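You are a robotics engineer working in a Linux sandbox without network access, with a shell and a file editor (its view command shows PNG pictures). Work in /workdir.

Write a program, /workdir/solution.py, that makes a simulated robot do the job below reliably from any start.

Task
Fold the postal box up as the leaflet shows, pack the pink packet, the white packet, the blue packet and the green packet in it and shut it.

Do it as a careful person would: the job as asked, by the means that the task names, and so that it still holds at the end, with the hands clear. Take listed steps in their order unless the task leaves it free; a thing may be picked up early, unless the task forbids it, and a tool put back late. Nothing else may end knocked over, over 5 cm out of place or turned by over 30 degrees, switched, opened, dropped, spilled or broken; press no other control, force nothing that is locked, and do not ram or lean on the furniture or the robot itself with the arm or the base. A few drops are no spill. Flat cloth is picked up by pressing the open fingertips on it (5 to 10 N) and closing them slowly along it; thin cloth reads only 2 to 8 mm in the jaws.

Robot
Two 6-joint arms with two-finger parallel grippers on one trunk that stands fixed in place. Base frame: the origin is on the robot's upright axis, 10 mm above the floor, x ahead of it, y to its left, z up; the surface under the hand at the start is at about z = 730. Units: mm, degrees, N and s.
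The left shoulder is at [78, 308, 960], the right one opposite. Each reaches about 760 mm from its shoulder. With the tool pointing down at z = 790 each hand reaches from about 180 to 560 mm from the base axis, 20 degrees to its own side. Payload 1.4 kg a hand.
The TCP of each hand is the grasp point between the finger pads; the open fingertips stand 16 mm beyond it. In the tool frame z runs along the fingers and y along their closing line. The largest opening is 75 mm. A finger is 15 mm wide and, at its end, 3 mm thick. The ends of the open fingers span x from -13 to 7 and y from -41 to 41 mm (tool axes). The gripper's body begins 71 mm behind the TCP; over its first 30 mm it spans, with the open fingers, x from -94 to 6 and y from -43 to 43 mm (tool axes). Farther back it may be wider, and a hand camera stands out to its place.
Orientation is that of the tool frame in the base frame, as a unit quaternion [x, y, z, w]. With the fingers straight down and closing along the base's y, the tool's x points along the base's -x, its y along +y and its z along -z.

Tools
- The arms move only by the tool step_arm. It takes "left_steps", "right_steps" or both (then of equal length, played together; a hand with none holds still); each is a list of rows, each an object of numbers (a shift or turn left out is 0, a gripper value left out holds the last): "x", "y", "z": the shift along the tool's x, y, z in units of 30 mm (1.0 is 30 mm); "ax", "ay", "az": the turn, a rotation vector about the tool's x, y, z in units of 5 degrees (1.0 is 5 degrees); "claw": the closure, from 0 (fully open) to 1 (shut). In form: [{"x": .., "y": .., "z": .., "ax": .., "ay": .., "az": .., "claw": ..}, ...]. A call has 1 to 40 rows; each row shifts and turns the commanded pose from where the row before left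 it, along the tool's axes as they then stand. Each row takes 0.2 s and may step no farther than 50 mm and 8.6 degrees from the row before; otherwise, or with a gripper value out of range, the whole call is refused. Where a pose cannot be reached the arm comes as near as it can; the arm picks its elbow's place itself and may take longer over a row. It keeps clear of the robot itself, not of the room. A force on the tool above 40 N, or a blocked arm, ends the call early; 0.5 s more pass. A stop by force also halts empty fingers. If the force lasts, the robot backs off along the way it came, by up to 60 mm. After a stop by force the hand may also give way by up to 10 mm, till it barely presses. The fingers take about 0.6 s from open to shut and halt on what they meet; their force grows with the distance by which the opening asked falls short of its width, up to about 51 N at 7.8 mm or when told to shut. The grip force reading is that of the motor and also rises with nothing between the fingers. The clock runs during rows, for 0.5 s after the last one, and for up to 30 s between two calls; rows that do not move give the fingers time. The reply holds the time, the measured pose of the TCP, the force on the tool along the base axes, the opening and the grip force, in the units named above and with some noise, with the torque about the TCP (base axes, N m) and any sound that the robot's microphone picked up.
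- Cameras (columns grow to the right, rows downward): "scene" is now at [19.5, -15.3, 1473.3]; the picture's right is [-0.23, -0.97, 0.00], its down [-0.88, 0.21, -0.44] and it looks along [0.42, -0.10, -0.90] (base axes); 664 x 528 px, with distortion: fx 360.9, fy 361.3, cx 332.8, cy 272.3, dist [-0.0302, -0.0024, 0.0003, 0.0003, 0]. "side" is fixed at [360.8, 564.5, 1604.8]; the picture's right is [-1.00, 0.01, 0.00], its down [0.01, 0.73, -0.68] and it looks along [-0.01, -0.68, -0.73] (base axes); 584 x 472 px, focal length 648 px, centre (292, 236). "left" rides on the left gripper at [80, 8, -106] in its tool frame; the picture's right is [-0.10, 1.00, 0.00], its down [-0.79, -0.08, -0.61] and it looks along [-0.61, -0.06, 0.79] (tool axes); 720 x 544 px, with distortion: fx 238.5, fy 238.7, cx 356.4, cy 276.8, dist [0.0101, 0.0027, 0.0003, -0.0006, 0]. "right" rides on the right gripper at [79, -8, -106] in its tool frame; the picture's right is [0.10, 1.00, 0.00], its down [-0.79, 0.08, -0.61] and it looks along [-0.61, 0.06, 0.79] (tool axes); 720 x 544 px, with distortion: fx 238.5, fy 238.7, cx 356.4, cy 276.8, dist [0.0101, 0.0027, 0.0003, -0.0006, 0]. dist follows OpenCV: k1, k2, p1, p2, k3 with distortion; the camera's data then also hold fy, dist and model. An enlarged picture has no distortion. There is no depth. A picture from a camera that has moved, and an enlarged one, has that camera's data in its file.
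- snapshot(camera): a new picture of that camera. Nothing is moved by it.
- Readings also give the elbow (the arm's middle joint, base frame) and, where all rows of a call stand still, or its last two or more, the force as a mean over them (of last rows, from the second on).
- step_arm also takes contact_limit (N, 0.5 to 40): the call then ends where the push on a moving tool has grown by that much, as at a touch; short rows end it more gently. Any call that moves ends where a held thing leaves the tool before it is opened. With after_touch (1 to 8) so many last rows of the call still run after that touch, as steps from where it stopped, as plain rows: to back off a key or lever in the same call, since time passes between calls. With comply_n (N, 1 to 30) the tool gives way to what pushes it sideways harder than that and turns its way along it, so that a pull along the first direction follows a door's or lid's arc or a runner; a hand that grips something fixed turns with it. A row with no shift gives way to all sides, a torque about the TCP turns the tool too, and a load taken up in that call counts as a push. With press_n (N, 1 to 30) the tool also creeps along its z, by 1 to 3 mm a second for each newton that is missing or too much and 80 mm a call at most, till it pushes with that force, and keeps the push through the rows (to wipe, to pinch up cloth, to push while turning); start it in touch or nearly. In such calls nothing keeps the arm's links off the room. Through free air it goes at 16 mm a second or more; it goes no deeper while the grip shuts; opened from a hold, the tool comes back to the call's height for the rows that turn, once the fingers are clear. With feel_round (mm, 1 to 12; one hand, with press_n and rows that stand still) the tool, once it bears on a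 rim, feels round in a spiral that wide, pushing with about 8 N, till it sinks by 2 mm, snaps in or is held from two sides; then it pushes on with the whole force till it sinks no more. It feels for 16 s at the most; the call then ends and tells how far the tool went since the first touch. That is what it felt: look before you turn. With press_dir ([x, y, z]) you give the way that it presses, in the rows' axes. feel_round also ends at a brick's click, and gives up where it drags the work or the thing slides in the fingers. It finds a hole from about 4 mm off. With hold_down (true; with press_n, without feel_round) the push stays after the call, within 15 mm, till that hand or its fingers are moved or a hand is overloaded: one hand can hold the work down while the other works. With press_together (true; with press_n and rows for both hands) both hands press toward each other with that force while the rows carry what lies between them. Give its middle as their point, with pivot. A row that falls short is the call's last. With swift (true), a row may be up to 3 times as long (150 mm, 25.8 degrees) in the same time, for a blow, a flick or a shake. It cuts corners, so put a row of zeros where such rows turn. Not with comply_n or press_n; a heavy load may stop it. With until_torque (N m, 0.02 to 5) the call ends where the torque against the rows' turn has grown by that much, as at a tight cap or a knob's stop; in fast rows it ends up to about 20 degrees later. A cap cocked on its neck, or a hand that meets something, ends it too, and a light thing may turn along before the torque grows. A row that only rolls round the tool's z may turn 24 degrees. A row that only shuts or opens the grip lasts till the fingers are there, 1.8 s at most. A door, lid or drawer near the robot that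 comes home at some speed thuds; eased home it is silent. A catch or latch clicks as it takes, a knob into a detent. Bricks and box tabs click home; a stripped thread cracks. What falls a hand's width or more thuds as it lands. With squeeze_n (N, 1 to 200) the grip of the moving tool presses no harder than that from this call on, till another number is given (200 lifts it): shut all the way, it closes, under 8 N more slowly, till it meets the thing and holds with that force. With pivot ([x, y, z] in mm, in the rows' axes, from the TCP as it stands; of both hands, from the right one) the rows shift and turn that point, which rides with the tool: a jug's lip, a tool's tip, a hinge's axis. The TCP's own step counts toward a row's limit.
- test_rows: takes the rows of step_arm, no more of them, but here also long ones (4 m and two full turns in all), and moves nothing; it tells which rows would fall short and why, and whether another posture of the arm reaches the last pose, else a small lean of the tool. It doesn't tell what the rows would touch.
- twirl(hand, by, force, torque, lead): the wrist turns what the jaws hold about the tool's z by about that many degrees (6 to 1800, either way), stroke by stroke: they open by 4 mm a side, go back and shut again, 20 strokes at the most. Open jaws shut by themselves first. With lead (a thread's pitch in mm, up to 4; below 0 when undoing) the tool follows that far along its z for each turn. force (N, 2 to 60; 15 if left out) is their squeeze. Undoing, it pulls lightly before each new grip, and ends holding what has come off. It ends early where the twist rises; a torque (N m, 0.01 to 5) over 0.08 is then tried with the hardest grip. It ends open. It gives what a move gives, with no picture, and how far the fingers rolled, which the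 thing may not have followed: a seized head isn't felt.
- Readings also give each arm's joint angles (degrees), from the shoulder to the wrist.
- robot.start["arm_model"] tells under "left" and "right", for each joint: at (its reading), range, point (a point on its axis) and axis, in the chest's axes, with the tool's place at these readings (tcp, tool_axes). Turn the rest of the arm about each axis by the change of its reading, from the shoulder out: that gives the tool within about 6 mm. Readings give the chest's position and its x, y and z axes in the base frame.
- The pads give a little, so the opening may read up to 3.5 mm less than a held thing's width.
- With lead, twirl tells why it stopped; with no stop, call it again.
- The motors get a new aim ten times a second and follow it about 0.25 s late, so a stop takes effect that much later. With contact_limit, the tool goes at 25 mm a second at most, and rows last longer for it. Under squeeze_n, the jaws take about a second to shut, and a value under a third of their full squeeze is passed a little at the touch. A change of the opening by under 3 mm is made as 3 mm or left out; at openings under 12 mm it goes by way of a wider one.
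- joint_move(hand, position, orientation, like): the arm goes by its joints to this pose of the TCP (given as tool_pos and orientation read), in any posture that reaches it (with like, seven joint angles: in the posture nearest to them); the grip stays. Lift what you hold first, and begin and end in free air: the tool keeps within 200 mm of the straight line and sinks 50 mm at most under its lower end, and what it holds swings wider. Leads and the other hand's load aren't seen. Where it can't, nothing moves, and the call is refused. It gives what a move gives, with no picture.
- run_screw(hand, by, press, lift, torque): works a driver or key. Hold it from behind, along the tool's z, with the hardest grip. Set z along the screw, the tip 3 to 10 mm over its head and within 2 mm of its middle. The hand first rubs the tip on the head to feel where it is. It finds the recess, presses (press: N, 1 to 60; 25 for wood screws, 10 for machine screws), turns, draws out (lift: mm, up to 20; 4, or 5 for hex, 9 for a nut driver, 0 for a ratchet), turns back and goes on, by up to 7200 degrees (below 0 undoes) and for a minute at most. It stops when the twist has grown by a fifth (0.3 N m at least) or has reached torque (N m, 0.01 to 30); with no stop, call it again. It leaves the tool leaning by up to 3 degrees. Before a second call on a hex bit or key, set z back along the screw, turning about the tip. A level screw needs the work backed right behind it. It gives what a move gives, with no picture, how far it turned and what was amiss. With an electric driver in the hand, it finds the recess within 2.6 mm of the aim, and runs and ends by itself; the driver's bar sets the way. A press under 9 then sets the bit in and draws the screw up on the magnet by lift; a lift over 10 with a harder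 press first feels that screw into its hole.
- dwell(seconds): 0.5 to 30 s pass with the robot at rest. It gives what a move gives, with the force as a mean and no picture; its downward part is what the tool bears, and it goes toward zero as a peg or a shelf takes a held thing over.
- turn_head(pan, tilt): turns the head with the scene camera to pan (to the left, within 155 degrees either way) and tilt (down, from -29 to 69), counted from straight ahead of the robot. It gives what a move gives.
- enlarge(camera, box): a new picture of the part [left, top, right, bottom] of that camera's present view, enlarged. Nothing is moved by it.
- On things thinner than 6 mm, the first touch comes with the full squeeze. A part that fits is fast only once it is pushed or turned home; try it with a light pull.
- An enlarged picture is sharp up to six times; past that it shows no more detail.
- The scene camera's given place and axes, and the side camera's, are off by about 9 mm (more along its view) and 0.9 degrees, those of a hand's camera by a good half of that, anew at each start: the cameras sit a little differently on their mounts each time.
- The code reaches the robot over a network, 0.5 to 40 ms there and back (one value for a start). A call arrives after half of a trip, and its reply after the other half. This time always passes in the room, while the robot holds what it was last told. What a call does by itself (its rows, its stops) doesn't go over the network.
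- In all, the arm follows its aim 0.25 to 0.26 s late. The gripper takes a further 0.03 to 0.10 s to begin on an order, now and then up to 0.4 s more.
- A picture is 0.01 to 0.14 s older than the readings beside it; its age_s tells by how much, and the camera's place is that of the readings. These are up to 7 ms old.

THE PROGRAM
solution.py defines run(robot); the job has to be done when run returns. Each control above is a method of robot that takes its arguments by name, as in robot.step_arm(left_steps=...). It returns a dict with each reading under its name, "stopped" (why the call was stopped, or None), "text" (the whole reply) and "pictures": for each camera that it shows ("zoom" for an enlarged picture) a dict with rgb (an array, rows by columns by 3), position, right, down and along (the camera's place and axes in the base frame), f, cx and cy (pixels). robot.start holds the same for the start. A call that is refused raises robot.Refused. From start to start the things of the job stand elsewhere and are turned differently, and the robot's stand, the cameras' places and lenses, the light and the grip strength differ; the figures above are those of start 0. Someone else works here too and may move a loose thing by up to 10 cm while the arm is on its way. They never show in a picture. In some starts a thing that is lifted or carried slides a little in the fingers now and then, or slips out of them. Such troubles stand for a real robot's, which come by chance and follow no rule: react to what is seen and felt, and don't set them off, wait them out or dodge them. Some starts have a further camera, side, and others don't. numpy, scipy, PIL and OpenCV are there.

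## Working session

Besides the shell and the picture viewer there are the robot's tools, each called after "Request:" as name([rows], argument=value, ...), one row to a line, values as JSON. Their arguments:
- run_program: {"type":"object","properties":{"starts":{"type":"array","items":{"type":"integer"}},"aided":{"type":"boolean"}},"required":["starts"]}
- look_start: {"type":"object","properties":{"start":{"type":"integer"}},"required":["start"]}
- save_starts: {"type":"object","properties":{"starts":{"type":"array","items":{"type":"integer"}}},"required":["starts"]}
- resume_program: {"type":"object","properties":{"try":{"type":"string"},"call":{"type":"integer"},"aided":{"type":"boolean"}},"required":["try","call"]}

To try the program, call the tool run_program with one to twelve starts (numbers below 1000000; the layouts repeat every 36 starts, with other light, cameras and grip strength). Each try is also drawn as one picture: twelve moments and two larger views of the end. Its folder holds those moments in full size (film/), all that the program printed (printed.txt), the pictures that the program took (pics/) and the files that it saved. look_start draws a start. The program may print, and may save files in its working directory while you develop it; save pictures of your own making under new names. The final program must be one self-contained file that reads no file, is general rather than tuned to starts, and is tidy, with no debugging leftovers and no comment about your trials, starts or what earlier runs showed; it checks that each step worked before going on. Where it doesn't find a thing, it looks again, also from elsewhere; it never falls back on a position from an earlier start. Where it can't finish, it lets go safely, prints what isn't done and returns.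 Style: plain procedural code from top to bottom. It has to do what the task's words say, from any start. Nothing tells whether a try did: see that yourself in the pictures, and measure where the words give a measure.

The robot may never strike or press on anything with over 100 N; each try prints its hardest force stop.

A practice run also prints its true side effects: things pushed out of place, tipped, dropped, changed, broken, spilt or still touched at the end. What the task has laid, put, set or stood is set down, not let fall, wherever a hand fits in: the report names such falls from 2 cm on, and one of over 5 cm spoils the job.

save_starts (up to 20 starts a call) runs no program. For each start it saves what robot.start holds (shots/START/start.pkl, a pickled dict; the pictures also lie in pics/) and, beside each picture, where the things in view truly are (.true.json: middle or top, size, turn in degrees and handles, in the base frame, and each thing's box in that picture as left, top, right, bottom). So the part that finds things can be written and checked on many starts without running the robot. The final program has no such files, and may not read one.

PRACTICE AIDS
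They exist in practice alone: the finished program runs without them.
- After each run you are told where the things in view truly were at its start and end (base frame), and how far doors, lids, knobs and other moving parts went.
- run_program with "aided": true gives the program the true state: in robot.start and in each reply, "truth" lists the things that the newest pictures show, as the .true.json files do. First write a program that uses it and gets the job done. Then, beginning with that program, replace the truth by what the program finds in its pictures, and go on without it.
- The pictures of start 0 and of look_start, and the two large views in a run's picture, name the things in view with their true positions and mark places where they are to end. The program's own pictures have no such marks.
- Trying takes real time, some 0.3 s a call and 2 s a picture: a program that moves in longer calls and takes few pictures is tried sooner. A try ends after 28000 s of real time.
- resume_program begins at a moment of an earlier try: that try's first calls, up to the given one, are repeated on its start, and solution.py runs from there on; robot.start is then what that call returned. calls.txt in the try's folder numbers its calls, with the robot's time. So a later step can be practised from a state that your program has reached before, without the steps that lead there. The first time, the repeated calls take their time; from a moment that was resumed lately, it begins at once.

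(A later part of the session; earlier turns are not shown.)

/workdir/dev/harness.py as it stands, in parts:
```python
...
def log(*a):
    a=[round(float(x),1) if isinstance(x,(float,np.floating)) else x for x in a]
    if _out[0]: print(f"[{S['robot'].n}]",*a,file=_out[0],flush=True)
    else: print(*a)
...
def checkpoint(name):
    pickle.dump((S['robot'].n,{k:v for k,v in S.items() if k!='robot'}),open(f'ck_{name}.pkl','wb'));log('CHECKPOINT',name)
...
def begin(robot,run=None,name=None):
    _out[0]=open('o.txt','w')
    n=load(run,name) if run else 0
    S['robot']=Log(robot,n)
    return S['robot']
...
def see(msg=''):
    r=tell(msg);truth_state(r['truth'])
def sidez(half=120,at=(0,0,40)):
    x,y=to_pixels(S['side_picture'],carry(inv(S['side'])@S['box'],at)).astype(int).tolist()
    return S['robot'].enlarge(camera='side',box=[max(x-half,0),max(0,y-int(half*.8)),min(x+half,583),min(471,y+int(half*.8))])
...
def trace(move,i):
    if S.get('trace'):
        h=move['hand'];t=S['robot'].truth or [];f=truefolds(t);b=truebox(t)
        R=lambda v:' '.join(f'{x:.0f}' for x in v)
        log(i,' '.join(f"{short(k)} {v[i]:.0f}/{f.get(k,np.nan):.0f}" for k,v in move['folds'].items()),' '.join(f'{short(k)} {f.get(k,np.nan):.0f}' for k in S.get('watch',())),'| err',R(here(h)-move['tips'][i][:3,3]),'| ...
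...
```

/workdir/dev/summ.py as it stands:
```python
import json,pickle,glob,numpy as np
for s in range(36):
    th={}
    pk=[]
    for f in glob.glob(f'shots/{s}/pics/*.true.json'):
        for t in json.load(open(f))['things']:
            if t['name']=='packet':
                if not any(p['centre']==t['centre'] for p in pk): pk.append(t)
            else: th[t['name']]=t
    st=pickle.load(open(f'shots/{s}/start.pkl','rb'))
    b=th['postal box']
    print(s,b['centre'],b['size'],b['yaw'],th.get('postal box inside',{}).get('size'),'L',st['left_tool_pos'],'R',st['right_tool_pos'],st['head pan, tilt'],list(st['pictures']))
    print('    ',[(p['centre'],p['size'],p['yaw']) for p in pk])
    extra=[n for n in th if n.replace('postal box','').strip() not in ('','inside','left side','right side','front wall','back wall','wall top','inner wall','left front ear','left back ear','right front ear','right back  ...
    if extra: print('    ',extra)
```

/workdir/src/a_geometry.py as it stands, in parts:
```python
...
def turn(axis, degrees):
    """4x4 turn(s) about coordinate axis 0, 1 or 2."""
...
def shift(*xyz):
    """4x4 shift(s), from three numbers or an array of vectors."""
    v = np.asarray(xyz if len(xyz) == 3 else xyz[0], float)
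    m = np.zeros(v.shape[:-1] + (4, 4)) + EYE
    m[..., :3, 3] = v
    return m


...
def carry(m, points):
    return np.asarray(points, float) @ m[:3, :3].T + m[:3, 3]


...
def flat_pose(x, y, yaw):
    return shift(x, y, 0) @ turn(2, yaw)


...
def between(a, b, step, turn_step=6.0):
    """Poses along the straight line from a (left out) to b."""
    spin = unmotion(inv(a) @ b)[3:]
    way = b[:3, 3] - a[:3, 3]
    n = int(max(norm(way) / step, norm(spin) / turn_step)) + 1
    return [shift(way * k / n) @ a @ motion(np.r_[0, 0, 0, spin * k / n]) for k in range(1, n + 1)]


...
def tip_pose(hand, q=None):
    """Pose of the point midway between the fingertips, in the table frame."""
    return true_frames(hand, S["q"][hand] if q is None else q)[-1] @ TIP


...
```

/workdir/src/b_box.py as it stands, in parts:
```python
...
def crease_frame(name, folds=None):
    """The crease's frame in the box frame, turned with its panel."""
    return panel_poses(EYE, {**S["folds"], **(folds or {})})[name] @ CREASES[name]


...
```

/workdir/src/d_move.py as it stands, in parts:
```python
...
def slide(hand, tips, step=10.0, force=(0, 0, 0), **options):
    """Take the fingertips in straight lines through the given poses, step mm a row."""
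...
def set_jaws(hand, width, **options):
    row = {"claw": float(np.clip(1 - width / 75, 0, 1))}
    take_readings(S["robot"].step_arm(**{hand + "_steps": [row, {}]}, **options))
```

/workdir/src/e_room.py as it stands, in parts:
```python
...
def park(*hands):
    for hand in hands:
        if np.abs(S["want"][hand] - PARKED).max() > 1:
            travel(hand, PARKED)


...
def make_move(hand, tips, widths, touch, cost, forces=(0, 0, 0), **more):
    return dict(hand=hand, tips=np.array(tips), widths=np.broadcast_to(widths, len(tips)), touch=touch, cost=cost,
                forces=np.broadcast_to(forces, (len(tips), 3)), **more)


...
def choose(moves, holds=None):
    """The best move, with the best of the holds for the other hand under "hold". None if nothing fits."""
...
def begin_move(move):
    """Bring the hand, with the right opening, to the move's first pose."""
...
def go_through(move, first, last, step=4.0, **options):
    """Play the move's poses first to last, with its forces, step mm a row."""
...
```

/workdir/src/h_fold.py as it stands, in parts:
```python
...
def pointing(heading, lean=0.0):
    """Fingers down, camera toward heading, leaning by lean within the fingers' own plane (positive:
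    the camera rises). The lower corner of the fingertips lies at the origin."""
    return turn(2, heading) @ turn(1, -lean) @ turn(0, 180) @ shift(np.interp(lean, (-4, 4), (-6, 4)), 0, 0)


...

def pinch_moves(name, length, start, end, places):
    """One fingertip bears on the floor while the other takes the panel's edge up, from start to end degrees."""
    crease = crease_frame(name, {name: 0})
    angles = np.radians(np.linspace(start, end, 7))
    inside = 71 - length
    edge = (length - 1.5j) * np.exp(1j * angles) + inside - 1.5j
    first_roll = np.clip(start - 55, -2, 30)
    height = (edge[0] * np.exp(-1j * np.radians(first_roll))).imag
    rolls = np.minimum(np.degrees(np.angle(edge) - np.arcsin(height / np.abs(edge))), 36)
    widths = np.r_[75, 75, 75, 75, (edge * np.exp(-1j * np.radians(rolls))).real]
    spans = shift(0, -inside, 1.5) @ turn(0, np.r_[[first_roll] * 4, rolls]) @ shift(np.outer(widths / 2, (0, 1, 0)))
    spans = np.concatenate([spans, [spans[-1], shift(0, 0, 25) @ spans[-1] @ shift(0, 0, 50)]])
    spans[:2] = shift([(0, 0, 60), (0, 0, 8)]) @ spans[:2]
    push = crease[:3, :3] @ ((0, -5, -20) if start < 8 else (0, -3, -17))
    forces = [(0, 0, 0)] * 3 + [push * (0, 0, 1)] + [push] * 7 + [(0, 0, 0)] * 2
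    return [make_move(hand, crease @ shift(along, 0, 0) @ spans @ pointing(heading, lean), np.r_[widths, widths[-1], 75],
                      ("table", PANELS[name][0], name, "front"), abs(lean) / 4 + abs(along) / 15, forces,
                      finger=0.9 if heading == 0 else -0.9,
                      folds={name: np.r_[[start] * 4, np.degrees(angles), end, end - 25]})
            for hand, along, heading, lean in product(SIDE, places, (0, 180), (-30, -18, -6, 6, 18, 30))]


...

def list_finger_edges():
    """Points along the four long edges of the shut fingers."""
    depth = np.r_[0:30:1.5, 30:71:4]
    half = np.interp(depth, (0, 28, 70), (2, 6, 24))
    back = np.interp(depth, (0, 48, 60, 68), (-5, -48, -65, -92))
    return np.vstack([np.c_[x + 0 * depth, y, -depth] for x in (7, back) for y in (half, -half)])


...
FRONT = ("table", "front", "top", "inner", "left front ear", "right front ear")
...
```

```bash
cd /workdir && dev/o | cut -c1-170
```

```text
/workdir/runs/039_start25
[506] STOPPED stopped in row 3 (left hand): the held thing left the tool; the commanded pose is now the measured one
[518]  ([387.0, -7.0, 738.0], 63.0, 1) front 90 top 68 inner 112 back -2 RS 88 RFE 90 RBE -3 LS 88 LFE 90 LBE 84
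[521]  left tip [91.7 30.  18.5] want [88.  49.  12.3] dq [-0.3 -1.4 -0.  -3.1  1.2  0.4] F [ 2.6 -2.5  0.6] 9.1 9.9
[522]  ([379.0, 3.0, 736.0], 66.0, 0) front 90 top 63 inner 116 RS 88 RFE 90 RBE -3 LS 88 LFE 90 LBE 84
[528]  ([319.0, 28.0, 736.0], 67.0, 0) front 90 top 63 inner 117 RS 88 RFE 90 RBE -3 LS 88 LFE 90 LBE 84
[528] CHECKPOINT pinched
[529] [30.5 54.8 80.1 62.6 86.5  6.4]
[529] 0 left tip [88.8 15.1 18.3] want [88.  13.9 13. ] dq [ 0.1 -0.2 -0.7  1.5  0.4 -0.2] F [1.  7.5 2.8] 9.1 9.3
[530]  ([318.0, 28.0, 736.0], 68.0, 0) front 90 top 63 inner 117 RS 88 RFE 90 RBE -3 LS 88 LFE 90 LBE 84
[531] [30.3 60.2 71.7 70.6 85.9  5.9]
[531] 0 left tip [89.  15.3 18.5] want [88.  13.8 13.4] dq [ 0.1 -0.1 -0.6  1.5  0.5 -0.1] F [ 1.5 10.   5.2] 9.0 9.4
[532]  ([318.0, 28.0, 736.0], 68.0, 0) front 90 top 63 inner 117 RS 88 RFE 90 RBE -3 LS 88 LFE 90 LBE 84
[533] [30.2 63.8 66.2 75.6 85.6  5.6]
[533] 0 left tip [88.8 14.7 18.7] want [88.  13.8 13.6] dq [ 0.1  0.2 -1.2  1.9  0.4 -0.2] F [1.3 9.5 4.1] 9.0 9.4
[534]  ([319.0, 27.0, 736.0], 68.0, 0) front 90 top 63 inner 117 RS 88 RFE 90 RBE -3 LS 88 LFE 90 LBE 84
[535] [30.1 65.  64.3 77.2 85.5  5.5]
[535] 5 left tip [88.6 14.5 20.6] want [88.  13.7 13.6] dq [ 0.2  0.1 -1.4  2.2  0.5 -0.1] F [0.9 6.8 8.8] 9.0 9.4
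[536]  ([319.0, 27.0, 738.0], 68.0, 1) front 90 top 63 inner 116 RS 88 RFE 90 RBE -3 LS 88 LFE 90 LBE 84
[537] [30.1 65.  64.3 77.2 85.5  5.5]
[537] 10 left tip [88.9 14.9 19.6] want [88.  13.7 13.6] dq [ 0.2 -0.2 -0.7  1.5  0.5 -0.1] F [ 1.3  3.4 12.4] 9.0 9.1
[538]  ([319.0, 27.0, 737.0], 68.0, 1) front 90 top 63 inner 116 RS 88 RFE 90 RBE -3 LS 88 LFE 90 LBE 84
[539] [30.1 66.2 62.3 79.  85.4  5.4]
[539] 15 left tip [88.6 14.4 21.4] want [88.  13.7 13.7] dq [ 0.2 -0.1 -1.2  2.1  0.6  0. ] F [ 1.2  5.8 18.9] 9.0 9.1
[540]  ([319.0, 27.0, 739.0], 68.0, 2) front 90 top 64 inner 116 RS 88 RFE 90 RBE -3 LS 88 LFE 90 LBE 84
[541] [30.1 66.2 62.3 79.  85.4  5.4]
[541] 20 left tip [89.1 14.7 20.1] want [88.  13.7 13.7] dq [ 0.2 -0.1 -0.9  1.8  0.6 -0.1] F [-0.9  1.  21.7] 9.1 9.7
[542]  ([319.0, 27.0, 739.0], 68.0, 2) front 90 top 67 inner 113 RS 88 RFE 90 RBE -3 LS 88 LFE 90 LBE 84
[543] [30.  67.5 60.3 80.7 85.3  5.3]
[543] 25 left tip [88.7 16.5 19.4] want [88.  13.7 13.8] dq [ 0.3  0.4 -1.3  2.3  0.6 -0.1] F [ 1.   3.8 27.3] 9.2 10.1
[544]  ([320.0, 26.0, 741.0], 68.0, 3) front 90 top 74 inner 106 back 1 RS 88 RFE 90 RBE -3 LS 88 LFE 90 LBE 84
[545] TEXT heard: click, click
[545] [30.  67.5 60.3 80.7 85.3  5.3]
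[545] 30 left tip [88.  18.1 16.4] want [88.  13.7 13.8] dq [ 0.4  0.4 -0.5  1.6  0.5  0. ] F [ 0.2  2.9 31.1] 9.2 11.2
[546]  ([320.0, 26.0, 740.0], 68.0, 2) front 90 top 80 inner 101 back 1 RS 89 RFE 90 RBE -3 LS 89 LFE 90 LBE 84
[547] [30.  67.5 60.3 80.7 85.3  5.3]
[547] 35 left tip [88.2 18.3 16. ] want [88.  13.7 13.8] dq [ 0.3  0.3 -0.3  1.4  0.5  0. ] F [-0.7 -1.4 34.4] 9.2 10.8
[548]  ([320.0, 26.0, 740.0], 68.0, 2) front 90 top 80 inner 101 RS 89 RFE 90 RBE -3 LS 89 LFE 90 LBE 84
[549] STOPPED stopped in row 3 (left hand): the force on the tool passed its limit at 42 N (the readings are from after the stop); the commanded pose is now the measured 
[549] [30.  67.5 60.3 80.7 85.3  5.3]
[549] 40 left tip [88.6 17.4 24.9] want [88.6 17.4 24.9] dq [0. 0. 0. 0. 0. 0.] F [-0.7 -7.8  2.3] 9.2 10.4
[550]  ([317.0, 28.0, 742.0], 68.0, 3) front 90 top 81 inner 100 back 1 RS 89 RFE 90 RBE -3 LS 89 LFE 90 LBE 84
[553]  ([316.0, 28.0, 736.0], 68.0, 0) front 90 top 81 inner 100 RS 89 RFE 90 RBE -3 LS 89 LFE 90 LBE 84
[555]  ([316.0, 28.0, 736.0], 68.0, 0) front 90 top 79 inner 100 RS 89 RFE 90 RBE -3 LS 89 LFE 90 LBE 84
[557]  ([316.0, 28.0, 736.0], 68.0, 0) front 90 top 79 inner 100 RS 89 RFE 90 RBE -3 LS 89 LFE 90 LBE 84
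[559] CHECKPOINT front
```

```bash
cd /workdir && cat dev/ortho.py; python3 dev/summ.py | cut -c1-200; python3 -c "
import cv2;im=cv2.imread('dev/m0.png');print(im.shape)"
```

```text
import json,cv2,numpy as np,pickle,glob
def proj(c,P):
    d=P-np.array(c['position']);z=d@np.array(c['along'])
    z=np.where(z>1,z,1e-3)
    x=(d@np.array(c['right']))/z;y=(d@np.array(c['down']))/z
    if 'dist' in c:
        k1,k2,p1,p2,k3=c['dist'];r=np.minimum(x*x+y*y,4);g=1+k1*r+k2*r*r
        x,y=x*g,y*g
    return c['cx']+c['f']*x,c['cy']+c.get('fy',c['f'])*y
half=[(192,100),(140,104),(148,110),(148,155),(-143,155),(-143,104),(-188,143),(-290,143),(-312,100),(-352,86)]
out=np.array(half+[(a,-b) for a,b in half[::-1]])
ims=[]
S=3.
Y,X=np.meshgrid(np.arange(600,-700,-S),np.arange(950,-100,-S))
px=lambda p:np.stack([(600-p[...,1])/S,(950-p[...,0])/S],-1).astype('i4')
for s in range(36):
    st=pickle.load(open(f'shots/{s}/start.pkl','rb'))
    th=json.load(open(f'shots/{s}/pics/000_side.true.json'))['things']
    b=[t for t in th if t['name']=='postal box'][0]
    P=np.stack([X,Y,X*0+b['foot_top_z'][0]],-1)
    best=np.zeros(X.shape+(3,),'u1');sc=np.zeros(X.shape)-9
    for n in ('left','right','side','scene'):
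        c=st['pictures'][n];x,y=proj(c,P)
        o=cv2.remap(c['rgb'][...,::-1].copy(),x.astype('f4'),y.astype('f4'),cv2.INTER_LINEAR)
        f=o.astype('f4')+1
        sat=(f.max(-1)-f.min(-1))/f.max(-1)
        q=np.where(o.sum(-1)==0,-10,((sat>.2)&(f.max(-1)>50))*1.)
        m=q>=sc;best[m]=o[m];sc[m]=q[m]
    best=np.clip(best*1.5,0,255).astype('u1')
    a=np.radians(b['yaw']-90);R=np.array([[np.cos(a),np.sin(a)],[-np.sin(a),np.cos(a)]])
    cv2.polylines(best,[px(out@R+b['centre'][:2])],True,(0,255,255),1)
    cv2.rectangle(best,tuple(px(np.array([130,400]))),tuple(px(np.array([-70,-400]))),(255,255,255))
    for sy in(300,-300): cv2.circle(best,tuple(px(np.array([60,sy]))),int(500/S),(0,0,255))
    cv2.putText(best,str(s),(5,25),0,.8,(255,255,255),2)
    ims.append(best)
ims+= [ims[0]*0]*4
for k in range(2):
    cv2.imwrite(f'dev/m{k}.png',np.vstack([np.hstack(ims[k*20+i*5:k*20+i*5+5]) for i in range(4)]))
0 [308.0, -200.0, 732.0] [213.0, 183.0, 3.0] 100.0 [186.0, 146.0] L [286.0, 424.5, 1000.1] R [320.0, -230.5, 992.6] [-13.2, 64.2] ['scene', 'right', 'left', 'side']
     [([415.0, 135.0, 743.0], [70.0, 44.0, 26.0], -58.0), ([353.0, 39.0, 740.0], [72.0, 42.0, 19.0], -20.0), ([475.0, 62.0, 741.0], [66.0, 46.0, 21.0], -103.0), ([562.0, -112.0, 744.0], [68.0, 42.0, 2
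1 [476.0, -260.0, 750.0] [213.0, 183.0, 3.0] 141.0 [186.0, 146.0] L [278.2, 437.1, 1009.3] R [298.0, -144.1, 1015.9] [-11.4, 58.7] ['scene', 'right', 'left', 'side']
     [([399.0, 42.0, 761.0], [70.0, 44.0, 26.0], 30.0), ([424.0, 184.0, 758.0], [72.0, 42.0, 19.0], 123.0), ([516.0, 144.0, 759.0], [66.0, 46.0, 21.0], 81.0), ([565.0, 23.0, 762.0], [68.0, 42.0, 28.0]
     ['link lead', 'postal box right lid wing']
2 [347.0, -154.0, 744.0] [213.0, 183.0, 3.0] 125.0 [186.0, 146.0] L [343.2, 501.7, 954.0] R [308.0, -126.1, 953.9] [-21.9, 63.7] ['scene', 'right', 'left', 'side']
     [([621.0, -57.0, 755.0], [70.0, 44.0, 26.0], 31.0), ([583.0, 131.0, 752.0], [72.0, 42.0, 19.0], 118.0), ([474.0, 100.0, 753.0], [66.0, 46.0, 21.0], 55.0), ([536.0, 34.0, 756.0], [68.0, 42.0, 28.0
     ['postal box lid']
3 [407.0, -233.0, 750.0] [213.0, 183.0, 3.0] 129.0 [186.0, 146.0] L [282.6, 432.4, 999.2] R [322.5, -226.7, 1008.8] [-16.5, 65.4] ['scene', 'right', 'left', 'side']
     [([664.0, -62.0, 762.0], [70.0, 44.0, 26.0], 45.0), ([428.0, 60.0, 758.0], [72.0, 42.0, 19.0], -97.0), ([631.0, 66.0, 759.0], [66.0, 46.0, 21.0], 52.0), ([574.0, -23.0, 763.0], [68.0, 42.0, 28.0]
     ['postal box lid', 'postal box right lid wing']
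4 [329.0, -224.0, 747.0] [213.0, 183.0, 3.0] 128.0 [186.0, 146.0] L [317.8, 96.6, 958.2] R [320.1, -231.0, 985.9] [-14.7, 59.0] ['scene', 'right', 'left', 'side']
     [([633.0, 78.0, 759.0], [70.0, 44.0, 26.0], -13.0), ([530.0, -27.0, 755.0], [72.0, 42.0, 19.0], -97.0), ([600.0, -155.0, 756.0], [66.0, 46.0, 21.0], 167.0), ([720.0, -71.0, 760.0], [68.0, 42.0, 2
5 [381.0, -161.0, 745.0] [213.0, 183.0, 3.0] 140.0 [186.0, 146.0] L [300.1, 150.9, 994.2] R [352.2, -179.9, 954.2] [10.2, 52.8] ['scene', 'right', 'left', 'side']
     [([570.0, 20.0, 756.0], [70.0, 44.0, 26.0], -130.0), ([583.0, 258.0, 753.0], [72.0, 42.0, 19.0], -56.0), ([585.0, 146.0, 754.0], [66.0, 46.0, 21.0], -4.0), ([702.0, -26.0, 757.0], [68.0, 42.0, 28
     ['postal box lid']
6 [334.0, -33.0, 738.0] [213.0, 183.0, 3.0] 138.0 [186.0, 146.0] L [274.6, 189.9, 1016.3] R [268.6, -39.6, 947.7] [6.5, 61.1] ['scene', 'right', 'left', 'side']
     [([469.0, 264.0, 750.0], [70.0, 44.0, 26.0], -15.0), ([389.0, 200.0, 746.0], [72.0, 42.0, 19.0], -23.0), ([624.0, 167.0, 747.0], [66.0, 46.0, 21.0], -82.0), ([547.0, 107.0, 751.0], [68.0, 42.0, 2
     ['postal box lid']
7 [323.0, -207.0, 751.0] [213.0, 183.0, 3.0] 140.0 [186.0, 146.0] L [287.0, 419.4, 958.0] R [361.0, -287.1, 960.4] [-23.6, 64.6] ['scene', 'right', 'left', 'side']
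     [([535.0, 127.0, 762.0], [70.0, 44.0, 26.0], -148.0), ([624.0, -134.0, 759.0], [72.0, 42.0, 19.0], -82.0), ([468.0, 40.0, 760.0], [66.0, 46.0, 21.0], 106.0), ([547.0, -32.0, 763.0], [68.0, 42.0, 
     ['postal box left lid wing', 'postal box lid', 'postal box leaflet']
8 [350.0, -239.0, 738.0] [213.0, 183.0, 3.0] 123.0 [186.0, 146.0] L [325.7, 70.7, 949.6] R [329.3, -216.5, 992.7] [-15.0, 61.4] ['scene', 'right', 'left', 'side']
     [([563.0, 90.0, 749.0], [70.0, 44.0, 26.0], -38.0), ([549.0, -143.0, 746.0], [72.0, 42.0, 19.0], -55.0), ([385.0, 14.0, 747.0], [66.0, 46.0, 21.0], -159.0), ([615.0, -47.0, 750.0], [68.0, 42.0, 2
9 [406.0, -64.0, 738.0] [213.0, 183.0, 3.0] 131.0 [186.0, 146.0] L [297.1, 261.6, 986.4] R [268.1, -50.2, 986.2] [3.1, 60.8] ['scene', 'right', 'left', 'side']
     [([562.0, 372.0, 749.0], [70.0, 44.0, 26.0], 66.0), ([530.0, 161.0, 746.0], [72.0, 42.0, 19.0], -115.0), ([645.0, 309.0, 747.0], [66.0, 46.0, 21.0], -176.0), ([632.0, 150.0, 750.0], [68.0, 42.0, 
     ['postal box right lid wing', 'postal box lid', 'postal box left lid wing']
10 [354.0, -9.0, 739.0] [213.0, 183.0, 3.0] 145.0 [186.0, 146.0] L [324.6, 289.5, 989.1] R [269.1, -41.5, 949.7] [-5.7, 58.5] ['scene', 'right', 'left', 'side']
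     [([422.0, 232.0, 751.0], [70.0, 44.0, 26.0], -37.0), ([603.0, 156.0, 747.0], [72.0, 42.0, 19.0], -66.0), ([684.0, 311.0, 748.0], [66.0, 46.0, 21.0], 16.0), ([526.0, 267.0, 752.0], [68.0, 42.0, 28
     ['postal box lid', 'postal box right lid wing', 'postal box left lid wing']
11 [329.0, -155.0, 737.0] [213.0, 183.0, 3.0] 115.0 [186.0, 146.0] L [271.2, 455.7, 966.6] R [296.9, -150.5, 1010.5] [-2.5, 63.0] ['scene', 'right', 'left', 'side']
     [([539.0, 179.0, 749.0], [70.0, 44.0, 26.0], 133.0), ([406.0, 126.0, 745.0], [72.0, 42.0, 19.0], -132.0), ([569.0, 66.0, 746.0], [66.0, 46.0, 21.0], -167.0), ([672.0, -32.0, 750.0], [68.0, 42.0, 
     ['postal box lid']
12 [384.0, -5.0, 733.0] [213.0, 183.0, 3.0] 130.0 [186.0, 146.0] L [253.0, 592.1, 943.6] R [270.8, -41.6, 943.1] [4.9, 58.3] ['scene', 'right', 'left', 'side']
     [([499.0, 366.0, 745.0], [70.0, 44.0, 26.0], 20.0), ([560.0, 291.0, 741.0], [72.0, 42.0, 19.0], 94.0), ([660.0, 144.0, 742.0], [66.0, 46.0, 21.0], -8.0), ([648.0, 254.0, 746.0], [68.0, 42.0, 28.0
     ['postal box lid', 'postal box right lid wing', 'postal box left lid wing', 'postal box lid flap']
13 [302.0, -118.0, 737.0] [213.0, 183.0, 3.0] 142.0 [186.0, 146.0] L [315.4, 106.9, 948.9] R [307.0, -126.2, 1000.3] [-11.5, 63.9] ['scene', 'right', 'left', 'side']
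     [([433.0, 180.0, 749.0], [70.0, 44.0, 26.0], -145.0), ([535.0, 95.0, 745.0], [72.0, 42.0, 19.0], -155.0), ([638.0, 7.0, 746.0], [66.0, 46.0, 21.0], 125.0), ([565.0, -122.0, 750.0], [68.0, 42.0, 2
14 [380.0, -173.0, 734.0] [213.0, 183.0, 3.0] 145.0 [186.0, 146.0] L [252.0, 477.3, 966.6] R [271.7, -446.6, 977.6] [3.0, 64.0] ['scene', 'right', 'left', 'side']
     [([517.0, 187.0, 746.0], [70.0, 44.0, 26.0], -162.0), ([606.0, 260.0, 742.0], [72.0, 42.0, 19.0], 172.0), ([618.0, 116.0, 743.0], [66.0, 46.0, 21.0], -74.0), ([652.0, -1.0, 747.0], [68.0, 42.0, 2
     ['postal box left lid wing', 'postal box lid flap', 'postal box lid', 'postal box right lid wing', 'postal box leaflet']
15 [442.0, -260.0, 743.0] [213.0, 183.0, 3.0] -168.0 [186.0, 146.0] L [346.3, 492.6, 953.7] R [359.0, -164.1, 953.0] [3.2, 59.9] ['scene', 'right', 'left', 'side']
     [([287.0, 184.0, 755.0], [70.0, 44.0, 26.0], 170.0), ([412.0, 109.0, 751.0], [72.0, 42.0, 19.0], 137.0), ([617.0, 105.0, 752.0], [66.0, 46.0, 21.0], -92.0), ([512.0, 67.0, 756.0], [68.0, 42.0, 28
     ['link lead', 'link plug']
16 [444.0, -129.0, 751.0] [213.0, 183.0, 3.0] 110.0 [186.0, 146.0] L [256.8, 472.3, 960.0] R [301.1, -142.5, 1005.7] [-5.8, 59.4] ['scene', 'right', 'left', 'side']
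     [([674.0, 49.0, 763.0], [70.0, 44.0, 26.0], -99.0), ([516.0, 140.0, 760.0], [72.0, 42.0, 19.0], 153.0), ([631.0, 129.0, 761.0], [66.0, 46.0, 21.0], 35.0), ([607.0, 229.0, 764.0], [68.0, 42.0, 28.
     ['postal box lid', 'postal box right lid wing', 'postal box left lid wing', 'postal box lid flap']
17 [397.0, -237.0, 746.0] [213.0, 183.0, 3.0] 110.0 [186.0, 146.0] L [316.7, 102.0, 956.6] R [338.7, -201.3, 979.9] [-13.7, 58.7] ['scene', 'right', 'left', 'side']
     [([580.0, 79.0, 757.0], [70.0, 44.0, 26.0], 35.0), ([470.0, 22.0, 754.0], [72.0, 42.0, 19.0], -46.0), ([695.0, -110.0, 755.0], [66.0, 46.0, 21.0], -172.0), ([707.0, 33.0, 758.0], [68.0, 42.0, 28.
     ['postal box lid', 'postal box right lid wing']
18 [422.0, -133.0, 735.0] [213.0, 183.0, 3.0] 136.0 [186.0, 146.0] L [248.4, 482.9, 1009.0] R [269.2, -65.2, 1001.9] [4.5, 59.5] ['scene', 'right', 'left', 'side']
     [([666.0, 305.0, 746.0], [70.0, 44.0, 26.0], -129.0), ([536.0, 151.0, 743.0], [72.0, 42.0, 19.0], 118.0), ([604.0, 209.0, 744.0], [66.0, 46.0, 21.0], 44.0), ([671.0, 77.0, 747.0], [68.0, 42.0, 28
     ['postal box right lid wing', 'postal box lid']
19 [373.0, -213.0, 739.0] [213.0, 183.0, 3.0] 130.0 [186.0, 146.0] L [325.1, 71.6, 950.4] R [318.8, -232.3, 1025.6] [-26.7, 63.0] ['scene', 'right', 'left', 'side']
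     [([735.0, -134.0, 751.0], [70.0, 44.0, 26.0], 23.0), ([649.0, -251.0, 747.0], [72.0, 42.0, 19.0], -62.0), ([525.0, 7.0, 748.0], [66.0, 46.0, 21.0], -152.0), ([640.0, -54.0, 752.0], [68.0, 42.0, 2
     ['postal box lid']
20 [524.0, -50.0, 747.0] [213.0, 183.0, 3.0] 127.0 [186.0, 146.0] L [271.3, 195.7, 1024.1] R [271.3, -44.0, 956.5] [6.7, 54.6] ['scene', 'right', 'left', 'side']
     [([617.0, 361.0, 758.0], [70.0, 44.0, 26.0], -163.0), ([498.0, 195.0, 755.0], [72.0, 42.0, 19.0], 49.0), ([673.0, 246.0, 756.0], [66.0, 46.0, 21.0], -139.0), ([742.0, 85.0, 759.0], [68.0, 42.0, 2
     ['postal box right lid wing', 'postal box lid', 'postal box lid flap', 'postal box left lid wing']
21 [535.0, -253.0, 740.0] [213.0, 183.0, 3.0] 170.0 [186.0, 146.0] L [281.1, 437.2, 1008.5] R [356.3, -169.2, 950.1] [-4.5, 59.2] ['scene', 'right', 'left', 'side']
     [([427.0, 64.0, 752.0], [70.0, 44.0, 26.0], -11.0), ([367.0, -35.0, 748.0], [72.0, 42.0, 19.0], -180.0), ([420.0, 196.0, 749.0], [66.0, 46.0, 21.0], 166.0), ([547.0, 131.0, 753.0], [68.0, 42.0, 2
     ['link lead', 'link plug']
22 [337.0, -284.0, 738.0] [213.0, 183.0, 3.0] 129.0 [186.0, 146.0] L [316.7, 100.0, 948.5] R [366.9, -276.0, 947.9] [-17.1, 59.3] ['scene', 'right', 'left', 'side']
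     [([571.0, 21.0, 750.0], [70.0, 44.0, 26.0], -54.0), ([449.0, -28.0, 746.0], [72.0, 42.0, 19.0], 18.0), ([696.0, -99.0, 747.0], [66.0, 46.0, 21.0], 148.0), ([620.0, 140.0, 751.0], [68.0, 42.0, 28.
23 [322.0, -225.0, 732.0] [213.0, 183.0, 3.0] 96.0 [186.0, 146.0] L [298.5, 403.5, 962.8] R [273.1, -190.7, 1021.4] [-15.5, 63.8] ['scene', 'right', 'left', 'side']
     [([668.0, 9.0, 744.0], [70.0, 44.0, 26.0], 146.0), ([460.0, 20.0, 741.0], [72.0, 42.0, 19.0], -98.0), ([552.0, -52.0, 742.0], [66.0, 46.0, 21.0], 20.0), ([660.0, -213.0, 745.0], [68.0, 42.0, 28.0
     ['postal box lid', 'postal box right lid wing']
24 [255.0, -172.0, 737.0] [213.0, 183.0, 3.0] 119.0 [186.0, 146.0] L [303.1, 387.5, 980.2] R [289.9, -267.2, 1025.1] [-20.1, 64.3] ['scene', 'right', 'left', 'side']
     [([492.0, 13.0, 748.0], [70.0, 44.0, 26.0], -167.0), ([518.0, -61.0, 745.0], [72.0, 42.0, 19.0], 40.0), ([518.0, -252.0, 746.0], [66.0, 46.0, 21.0], 104.0), ([577.0, -181.0, 749.0], [68.0, 42.0, 
     ['postal box leaflet', 'postal box left lid wing']
25 [399.0, -1.0, 736.0] [213.0, 183.0, 3.0] 151.0 [186.0, 146.0] L [376.6, 349.4, 945.5] R [325.1, -72.5, 945.9] [0.7, 60.8] ['scene', 'right', 'left', 'side']
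     [([579.0, 335.0, 748.0], [70.0, 44.0, 26.0], -2.0), ([517.0, 255.0, 744.0], [72.0, 42.0, 19.0], 3.0), ([587.0, 162.0, 745.0], [66.0, 46.0, 21.0], -153.0), ([694.0, 255.0, 749.0], [68.0, 42.0, 28.
     ['postal box lid', 'postal box right lid wing', 'postal box left lid wing']
26 [392.0, -134.0, 749.0] [213.0, 183.0, 3.0] 139.0 [186.0, 146.0] L [338.2, 205.2, 959.3] R [257.9, -91.5, 1007.3] [3.5, 59.0] ['scene', 'right', 'left', 'side']
     [([717.0, 242.0, 761.0], [70.0, 44.0, 26.0], -20.0), ([575.0, 146.0, 757.0], [72.0, 42.0, 19.0], 58.0), ([488.0, 225.0, 758.0], [66.0, 46.0, 21.0], -59.0), ([718.0, 30.0, 762.0], [68.0, 42.0, 28.
     ['postal box right lid wing', 'postal box lid']
27 [285.0, -223.0, 742.0] [213.0, 183.0, 3.0] 147.0 [186.0, 146.0] L [297.2, 407.5, 985.3] R [289.8, -267.5, 1030.4] [-26.4, 66.3] ['scene', 'right', 'left', 'side']
     [([486.0, 28.0, 754.0], [70.0, 44.0, 26.0], 55.0), ([625.0, -200.0, 750.0], [72.0, 42.0, 19.0], 106.0), ([587.0, 90.0, 751.0], [66.0, 46.0, 21.0], 25.0), ([649.0, -70.0, 755.0], [68.0, 42.0, 28.0
     ['postal box lid']
28 [343.0, -237.0, 747.0] [213.0, 183.0, 3.0] 162.0 [186.0, 146.0] L [277.3, 446.6, 955.5] R [279.9, -181.4, 1017.5] [0.6, 65.0] ['scene', 'right', 'left', 'side']
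     [([549.0, 79.0, 758.0], [70.0, 44.0, 26.0], 156.0), ([345.0, 197.0, 755.0], [72.0, 42.0, 19.0], 121.0), ([515.0, 168.0, 756.0], [66.0, 46.0, 21.0], -174.0), ([458.0, 12.0, 759.0], [68.0, 42.0, 28
     ['link lead', 'link plug']
29 [346.0, -212.0, 738.0] [213.0, 183.0, 3.0] 111.0 [186.0, 146.0] L [313.8, 110.9, 989.5] R [318.7, -226.0, 948.5] [-25.5, 57.6] ['scene', 'right', 'left', 'side']
     [([551.0, 92.0, 750.0], [70.0, 44.0, 26.0], 16.0), ([683.0, 131.0, 747.0], [72.0, 42.0, 19.0], 155.0), ([611.0, 17.0, 748.0], [66.0, 46.0, 21.0], -52.0), ([669.0, -116.0, 751.0], [68.0, 42.0, 28.
     ['postal box lid']
30 [314.0, -163.0, 737.0] [213.0, 183.0, 3.0] 108.0 [186.0, 146.0] L [270.9, 451.9, 999.9] R [252.1, -101.0, 1016.0] [-12.5, 63.6] ['scene', 'right', 'left', 'side']
     [([587.0, -3.0, 749.0], [70.0, 44.0, 26.0], -81.0), ([461.0, 83.0, 745.0], [72.0, 42.0, 19.0], -144.0), ([597.0, 158.0, 746.0], [66.0, 46.0, 21.0], 93.0), ([682.0, 81.0, 750.0], [68.0, 42.0, 28.0
     ['postal box lid']
31 [412.0, -137.0, 732.0] [213.0, 183.0, 3.0] 127.0 [186.0, 146.0] L [357.8, 170.4, 942.4] R [354.9, -171.5, 941.3] [-13.9, 51.7] ['scene', 'right', 'left', 'side']
     [([531.0, 215.0, 743.0], [70.0, 44.0, 26.0], -80.0), ([673.0, 208.0, 740.0], [72.0, 42.0, 19.0], 134.0), ([408.0, 155.0, 741.0], [66.0, 46.0, 21.0], 55.0), ([688.0, 22.0, 744.0], [68.0, 42.0, 28.
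     ['postal box lid', 'postal box right lid wing', 'postal box left lid wing']
32 [484.0, -273.0, 749.0] [213.0, 183.0, 3.0] -177.0 [186.0, 146.0] L [284.2, 432.9, 956.4] R [318.5, -232.9, 993.1] [-8.2, 58.5] ['scene', 'right', 'left', 'side']
     [([406.0, 177.0, 761.0], [70.0, 44.0, 26.0], 61.0), ([414.0, -19.0, 757.0], [72.0, 42.0, 19.0], 80.0), ([475.0, 67.0, 758.0], [66.0, 46.0, 21.0], -33.0), ([599.0, 100.0, 762.0], [68.0, 42.0, 28.0
     ['link lead', 'postal box right lid wing']
33 [272.0, -282.0, 751.0] [213.0, 183.0, 3.0] 96.0 [186.0, 146.0] L [308.5, 376.2, 958.2] R [357.6, -333.6, 960.1] [-22.7, 61.8] ['scene', 'right', 'left', 'side']
     [([599.0, 2.0, 762.0], [70.0, 44.0, 26.0], -99.0), ([476.0, -39.0, 759.0], [72.0, 42.0, 19.0], 167.0), ([591.0, -113.0, 760.0], [66.0, 46.0, 21.0], 19.0), ([559.0, -225.0, 763.0], [68.0, 42.0, 28
     ['postal box leaflet']
34 [356.0, -210.0, 749.0] [213.0, 183.0, 3.0] 149.0 [186.0, 146.0] L [306.7, 128.9, 959.1] R [299.4, -147.3, 992.3] [-9.1, 61.7] ['scene', 'right', 'left', 'side']
     [([297.0, 205.0, 760.0], [70.0, 44.0, 26.0], -127.0), ([344.0, 87.0, 757.0], [72.0, 42.0, 19.0], -163.0), ([514.0, 138.0, 758.0], [66.0, 46.0, 21.0], -133.0), ([407.0, 184.0, 761.0], [68.0, 42.0,
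     ['link lead', 'link plug']
35 [433.0, 1.0, 733.0] [213.0, 183.0, 3.0] 128.0 [186.0, 146.0] L [288.4, 267.4, 1022.8] R [297.3, -401.3, 977.7] [14.9, 62.6] ['scene', 'right', 'left', 'side']
     [([567.0, 351.0, 745.0], [70.0, 44.0, 26.0], 90.0), ([497.0, 254.0, 741.0], [72.0, 42.0, 19.0], -59.0), ([619.0, 264.0, 742.0], [66.0, 46.0, 21.0], -16.0), ([656.0, 147.0, 746.0], [68.0, 42.0, 28
     ['postal box left lid wing', 'postal box lid flap', 'postal box lid', 'plywood divider']
(1400, 2170, 3)
```

View /workdir/dev/m1.png

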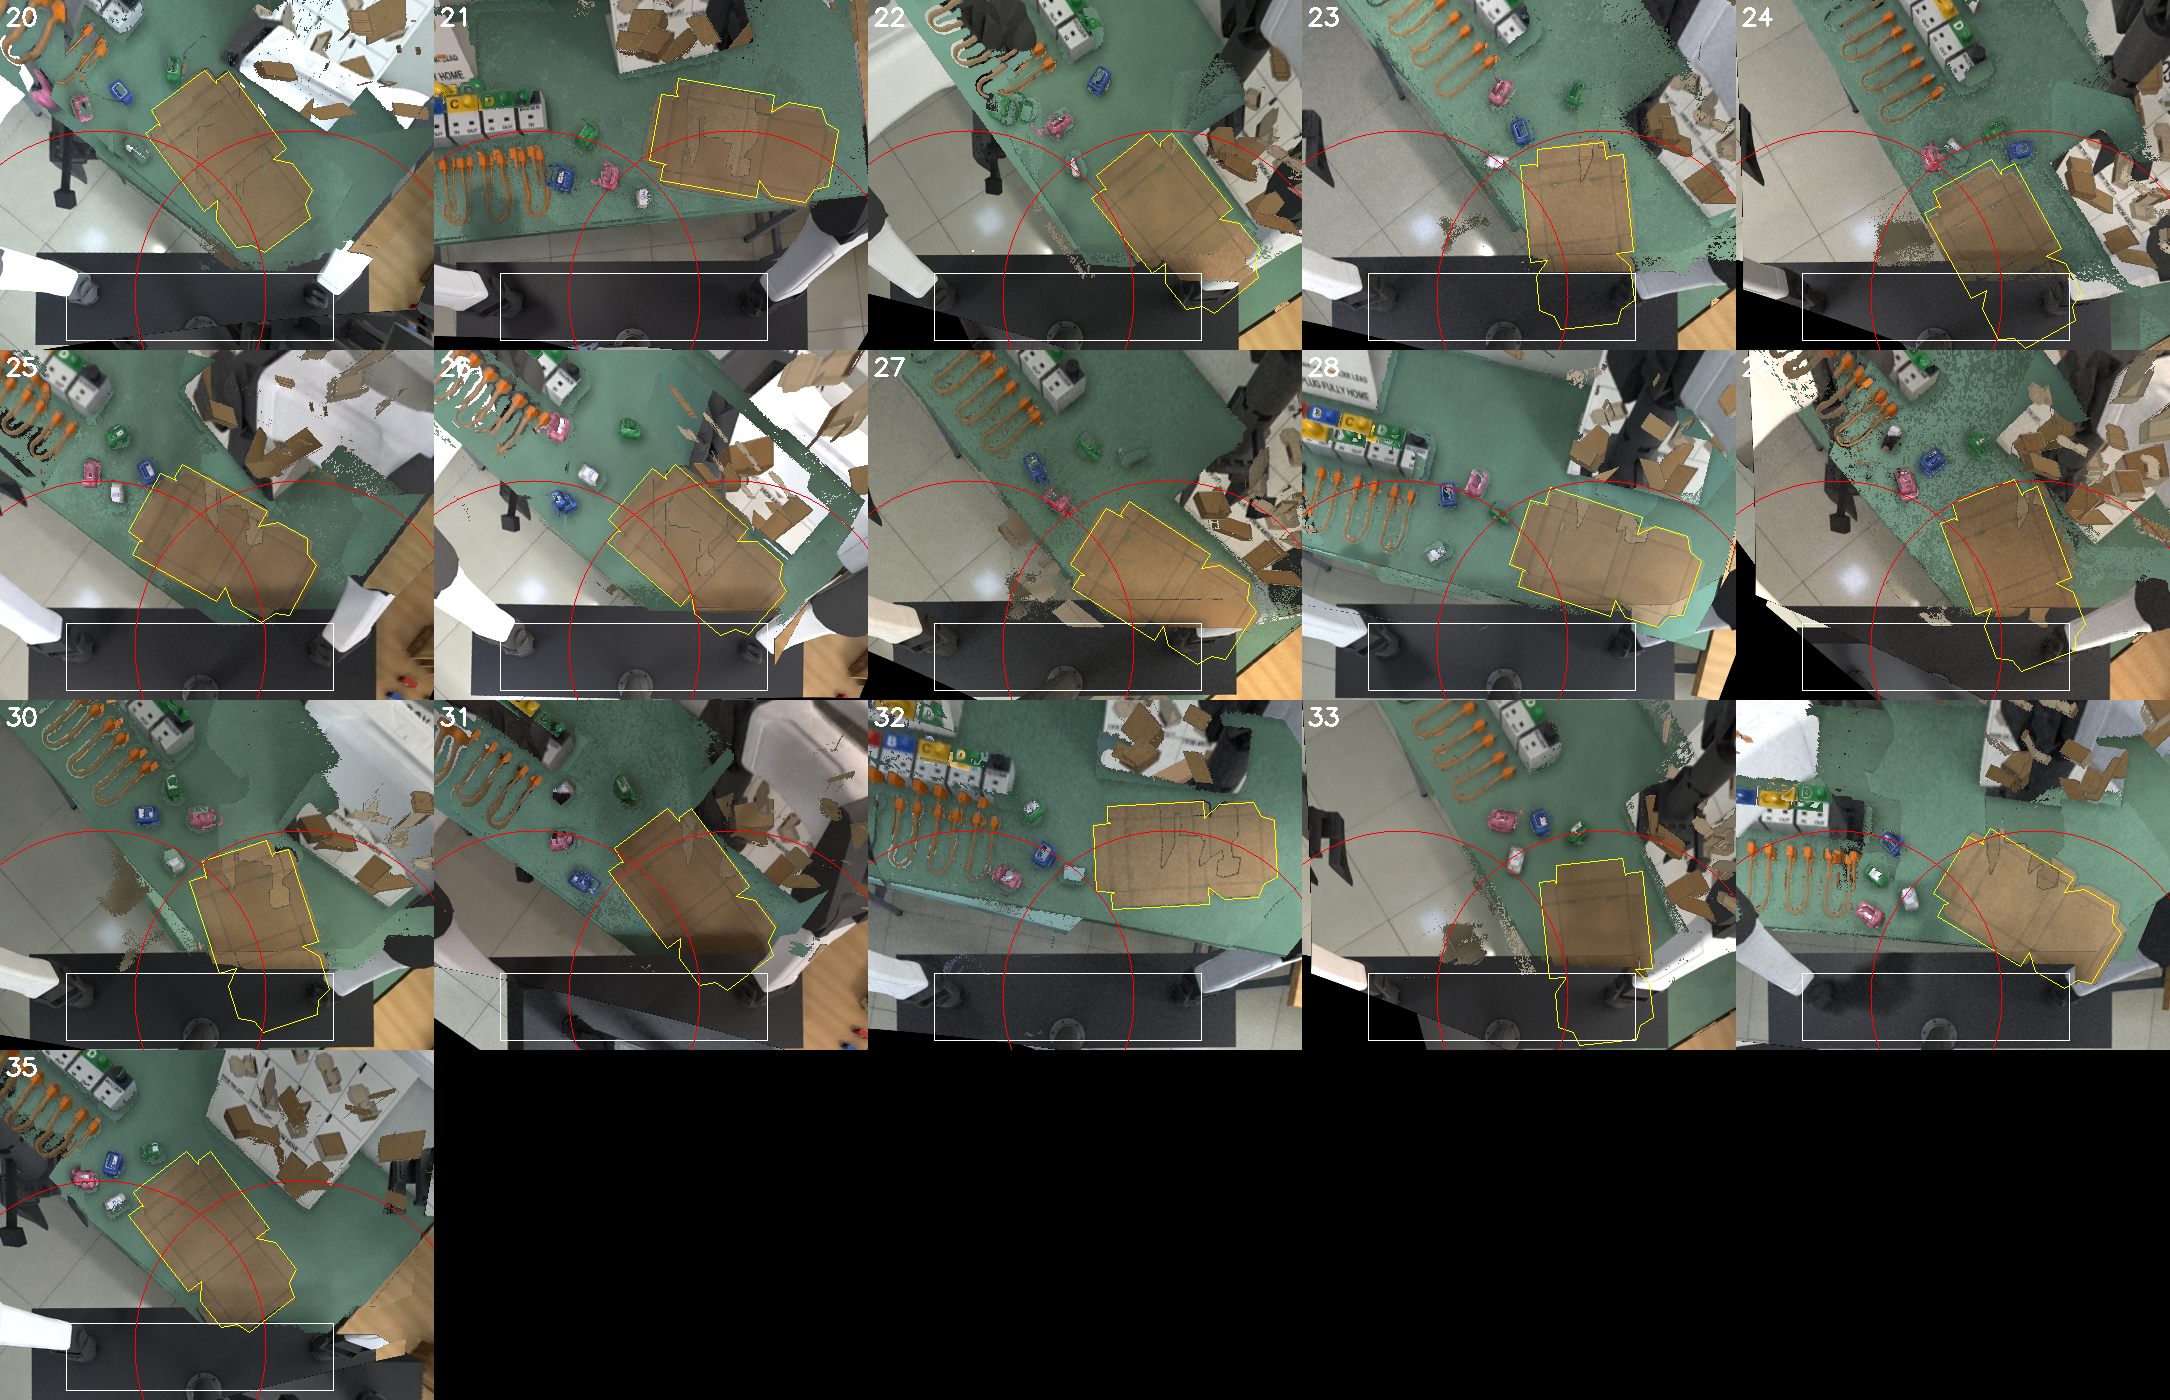

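```bash
cd /workdir && python3 - <<'E'
p='src/h_fold.py';s=open(p).read()
a=s.index('def pinch_moves');b=s.index('def list_finger_edges')
s=s[:a]+'''def wall_grips(names, places=(0, -45, 45), leans=(-35, -20, -5, 10), out=22):
    """(name, fingertip pose, cost) for each way to take one of those standing panels from above."""
    return [(name, crease_frame(name) @ shift(along, out, 3.4 * (name == "front")) @ turn(0, -90)
             @ pointing(heading, lean), abs(lean + 5) / 4 + abs(along) / 15)
            for name, along, heading, lean in product(names, places, (0, 180), leans)]


def tow_moves(names, way):
    """Take a standing panel and lead the box through the poses of way (counted from where it is)."""
    boxes = np.array([EYE, EYE, *way, way[-1]])
    lifts = shift(np.outer([55, *[0] * (len(boxes) - 2), 55], (0, 0, 1)))
    return [make_move(hand, lifts @ boxes @ grip, 36, FRONT + (name,), cost, boxes=boxes)
            for hand, (name, grip, cost) in product(SIDE, wall_grips(names))]


def tow(move):
    hand, last = move["hand"], len(move["tips"]) - 1
    park(OTHER[hand])
    begin_move(move)
    if go_through(move, 1, 1, 8):
        set_jaws(hand, 0, squeeze_n=25)
        go_through(move, 2, last - 1, 5, jaws=0)
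    set_jaws(hand, 36, squeeze_n=200)
    slide(hand, shift(0, 0, 55) @ tip_pose(hand))
    S["box"] = S["box"] @ move["boxes"][-1]


def panel_length(name):
    return carry(inv(CREASES[name]), np.c_[PANELS[name][3], np.zeros(len(PANELS[name][3]))])[:, 1].max()


def stroke_moves(name, end, places, most_roll):
    """One fingertip bears on the flat card while the other takes the panel's edge up as the hand rolls."""
    start, length = max(S["folds"][name], 0), panel_length(name)
    inside = min(71 - length * np.cos(np.radians(start)) - 0.08 * start, length + 4)
    overlap = min(length * np.sin(np.radians(start)) + 1, length - 22)
    angles = np.linspace(start, end, 60)
    edge = (length - 1.5j) * np.exp(1j * np.radians(angles)) + inside - 1.5j
    rolls = np.degrees(np.angle(edge) - np.arcsin(np.minimum((overlap - 1.5) / np.abs(edge), 1)))
    face = np.maximum.accumulate(angles - rolls > 90)
    tip = (length - overlap - 1.5j) * np.exp(1j * np.radians(angles)) + inside - 1.5j
    rolls = np.where(face, np.degrees(np.angle(tip)), rolls)
    widths = (np.where(face, tip, edge) * np.exp(-1j * np.radians(rolls))).real
    used = np.linspace(0, np.argmax(np.r_[rolls, 999] > most_roll) - 1, 9).astype(int)
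    angles, rolls, widths = angles[used], rolls[used], widths[used]
    angles = np.r_[[start] * 4, angles, [max(start, 0.6 * (angles[-1] - 13))] * 2]
    rolls, widths = np.r_[[rolls[0]] * 4, rolls, 20, 20], np.r_[[75] * 4, widths, 75, 75]
    spans = shift(0, -inside, 1.5) @ turn(0, rolls) @ shift(np.outer(widths / 2, (0, 1, 0)))
    spans[:, 2, 3] += np.r_[65, 8, [0] * 11, 3, 55]
    crease = crease_frame(name, {name: 0})
    push = crease[:3, :3] @ (0, -5, -20)
    forces = [(0, 0, 0)] * 3 + [push * (0, 0, 1)] + [push] * 9 + [(0, 0, 0)] * 2
    return [make_move(hand, crease @ shift(along, 0, 0) @ spans @ pointing(heading, lean), widths,
                      ("table", PANELS[name][0], name, "front"), abs(lean) / 4 + abs(along) / 15, forces,
                      finger=0.9 if heading == 0 else -0.9, folds={name: angles})
            for hand, along, heading, lean in product(SIDE, places, (0, 180), (-30, -18, -6, 6, 18, 30))]


def stroke(move):
    hand = move["hand"]
    log("stroke", hand, move["score"], move["path"][3], move["widths"][4:13])
    park(OTHER[hand])
    begin_move(move)
    if go_through(move, 1, 1, 12) and go_through(move, 2, 2, 2.5) and go_through(move, 3, 3):
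        trace(move, 3)
        go_through(move, 4, 4, jaws=move["widths"][4] - 12, squeeze_n=12)
        for i in range(5, 13):
            go_through(move, i, i, 2.5, jaws=max(move["widths"][i] - 12, 0))
            trace(move, i)
    set_jaws(hand, 75)
    go_through(move, 13, 14, 8, jaws=75, squeeze_n=200)


'''+s[b:]
open(p,'w').write(s)
E
cat > solution.py <<'E'
exec(open('/workdir/dev/harness.py').read())
def run(robot):
    robot=begin(robot,39,'front');see()
    S['watch']=()
    tow(choose(tow_moves(['front'],between(EYE,inv(S['box'])@flat_pose(470,25,50),40,10))));park(*SIDE);see()
    checkpoint('towed')
    S['trace']=1
    for n in ('left wing','right wing','flap'):
        for k in range(3):
            for roll in (42,34,28):
                m=choose(stroke_moves(n,168,(0,-25,25),roll))
                if m: break
            if not m: log('none',n);break
            stroke(m);S['folds'][n]=m['folds'][n][-1];see()
            if S['folds'][n]>78: break
    park(*SIDE);sidez(120,(-150,0,30))
    checkpoint('wings')
E
python3 dev/dry.py 15000 | grep -v 'None' | cut -c1-150
```

```text
[569] CHECKPOINT towed
[569] stroke right 53.1 [ 12.7  38.1 109.3  29.8  85.2 -33.4] [71.1 70.8 70.2 69.2 67.3 65.4 63.2 60.7 56.7]
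[586] stroke right 58.5 [ 18.   37.9 108.7  27.   90.5 -28.5] [70.2 66.2 60.9 53.3 45.3 36.3 26.5 20.7 15.5]
[602] stroke right 37.3 [ 51.3  41.1 106.   39.5  91.9   5.1] [71.1 70.8 70.2 69.2 67.3 65.4 63.2 60.7 56.7]
[618] stroke right 54.6 [ 47.7  40.7 105.7  40.4  86.4   0.9] [70.2 66.2 60.9 53.3 45.3 36.3 26.5 20.7 15.5]
[634] stroke right 35.4 [  8.1  24.1 139.   20.5  84.7  51.5] [71.1 70.8 70.2 69.2 67.3 65.5 63.2 60.7 56.8]
[650] stroke right 36.7 [ 11.4  26.5 133.1  28.1  88.2  55.2] [70.2 66.2 60.9 53.3 45.4 36.3 26.5 20.8 15.6]
[668] CHECKPOINT wings
 dry time 0.9
```

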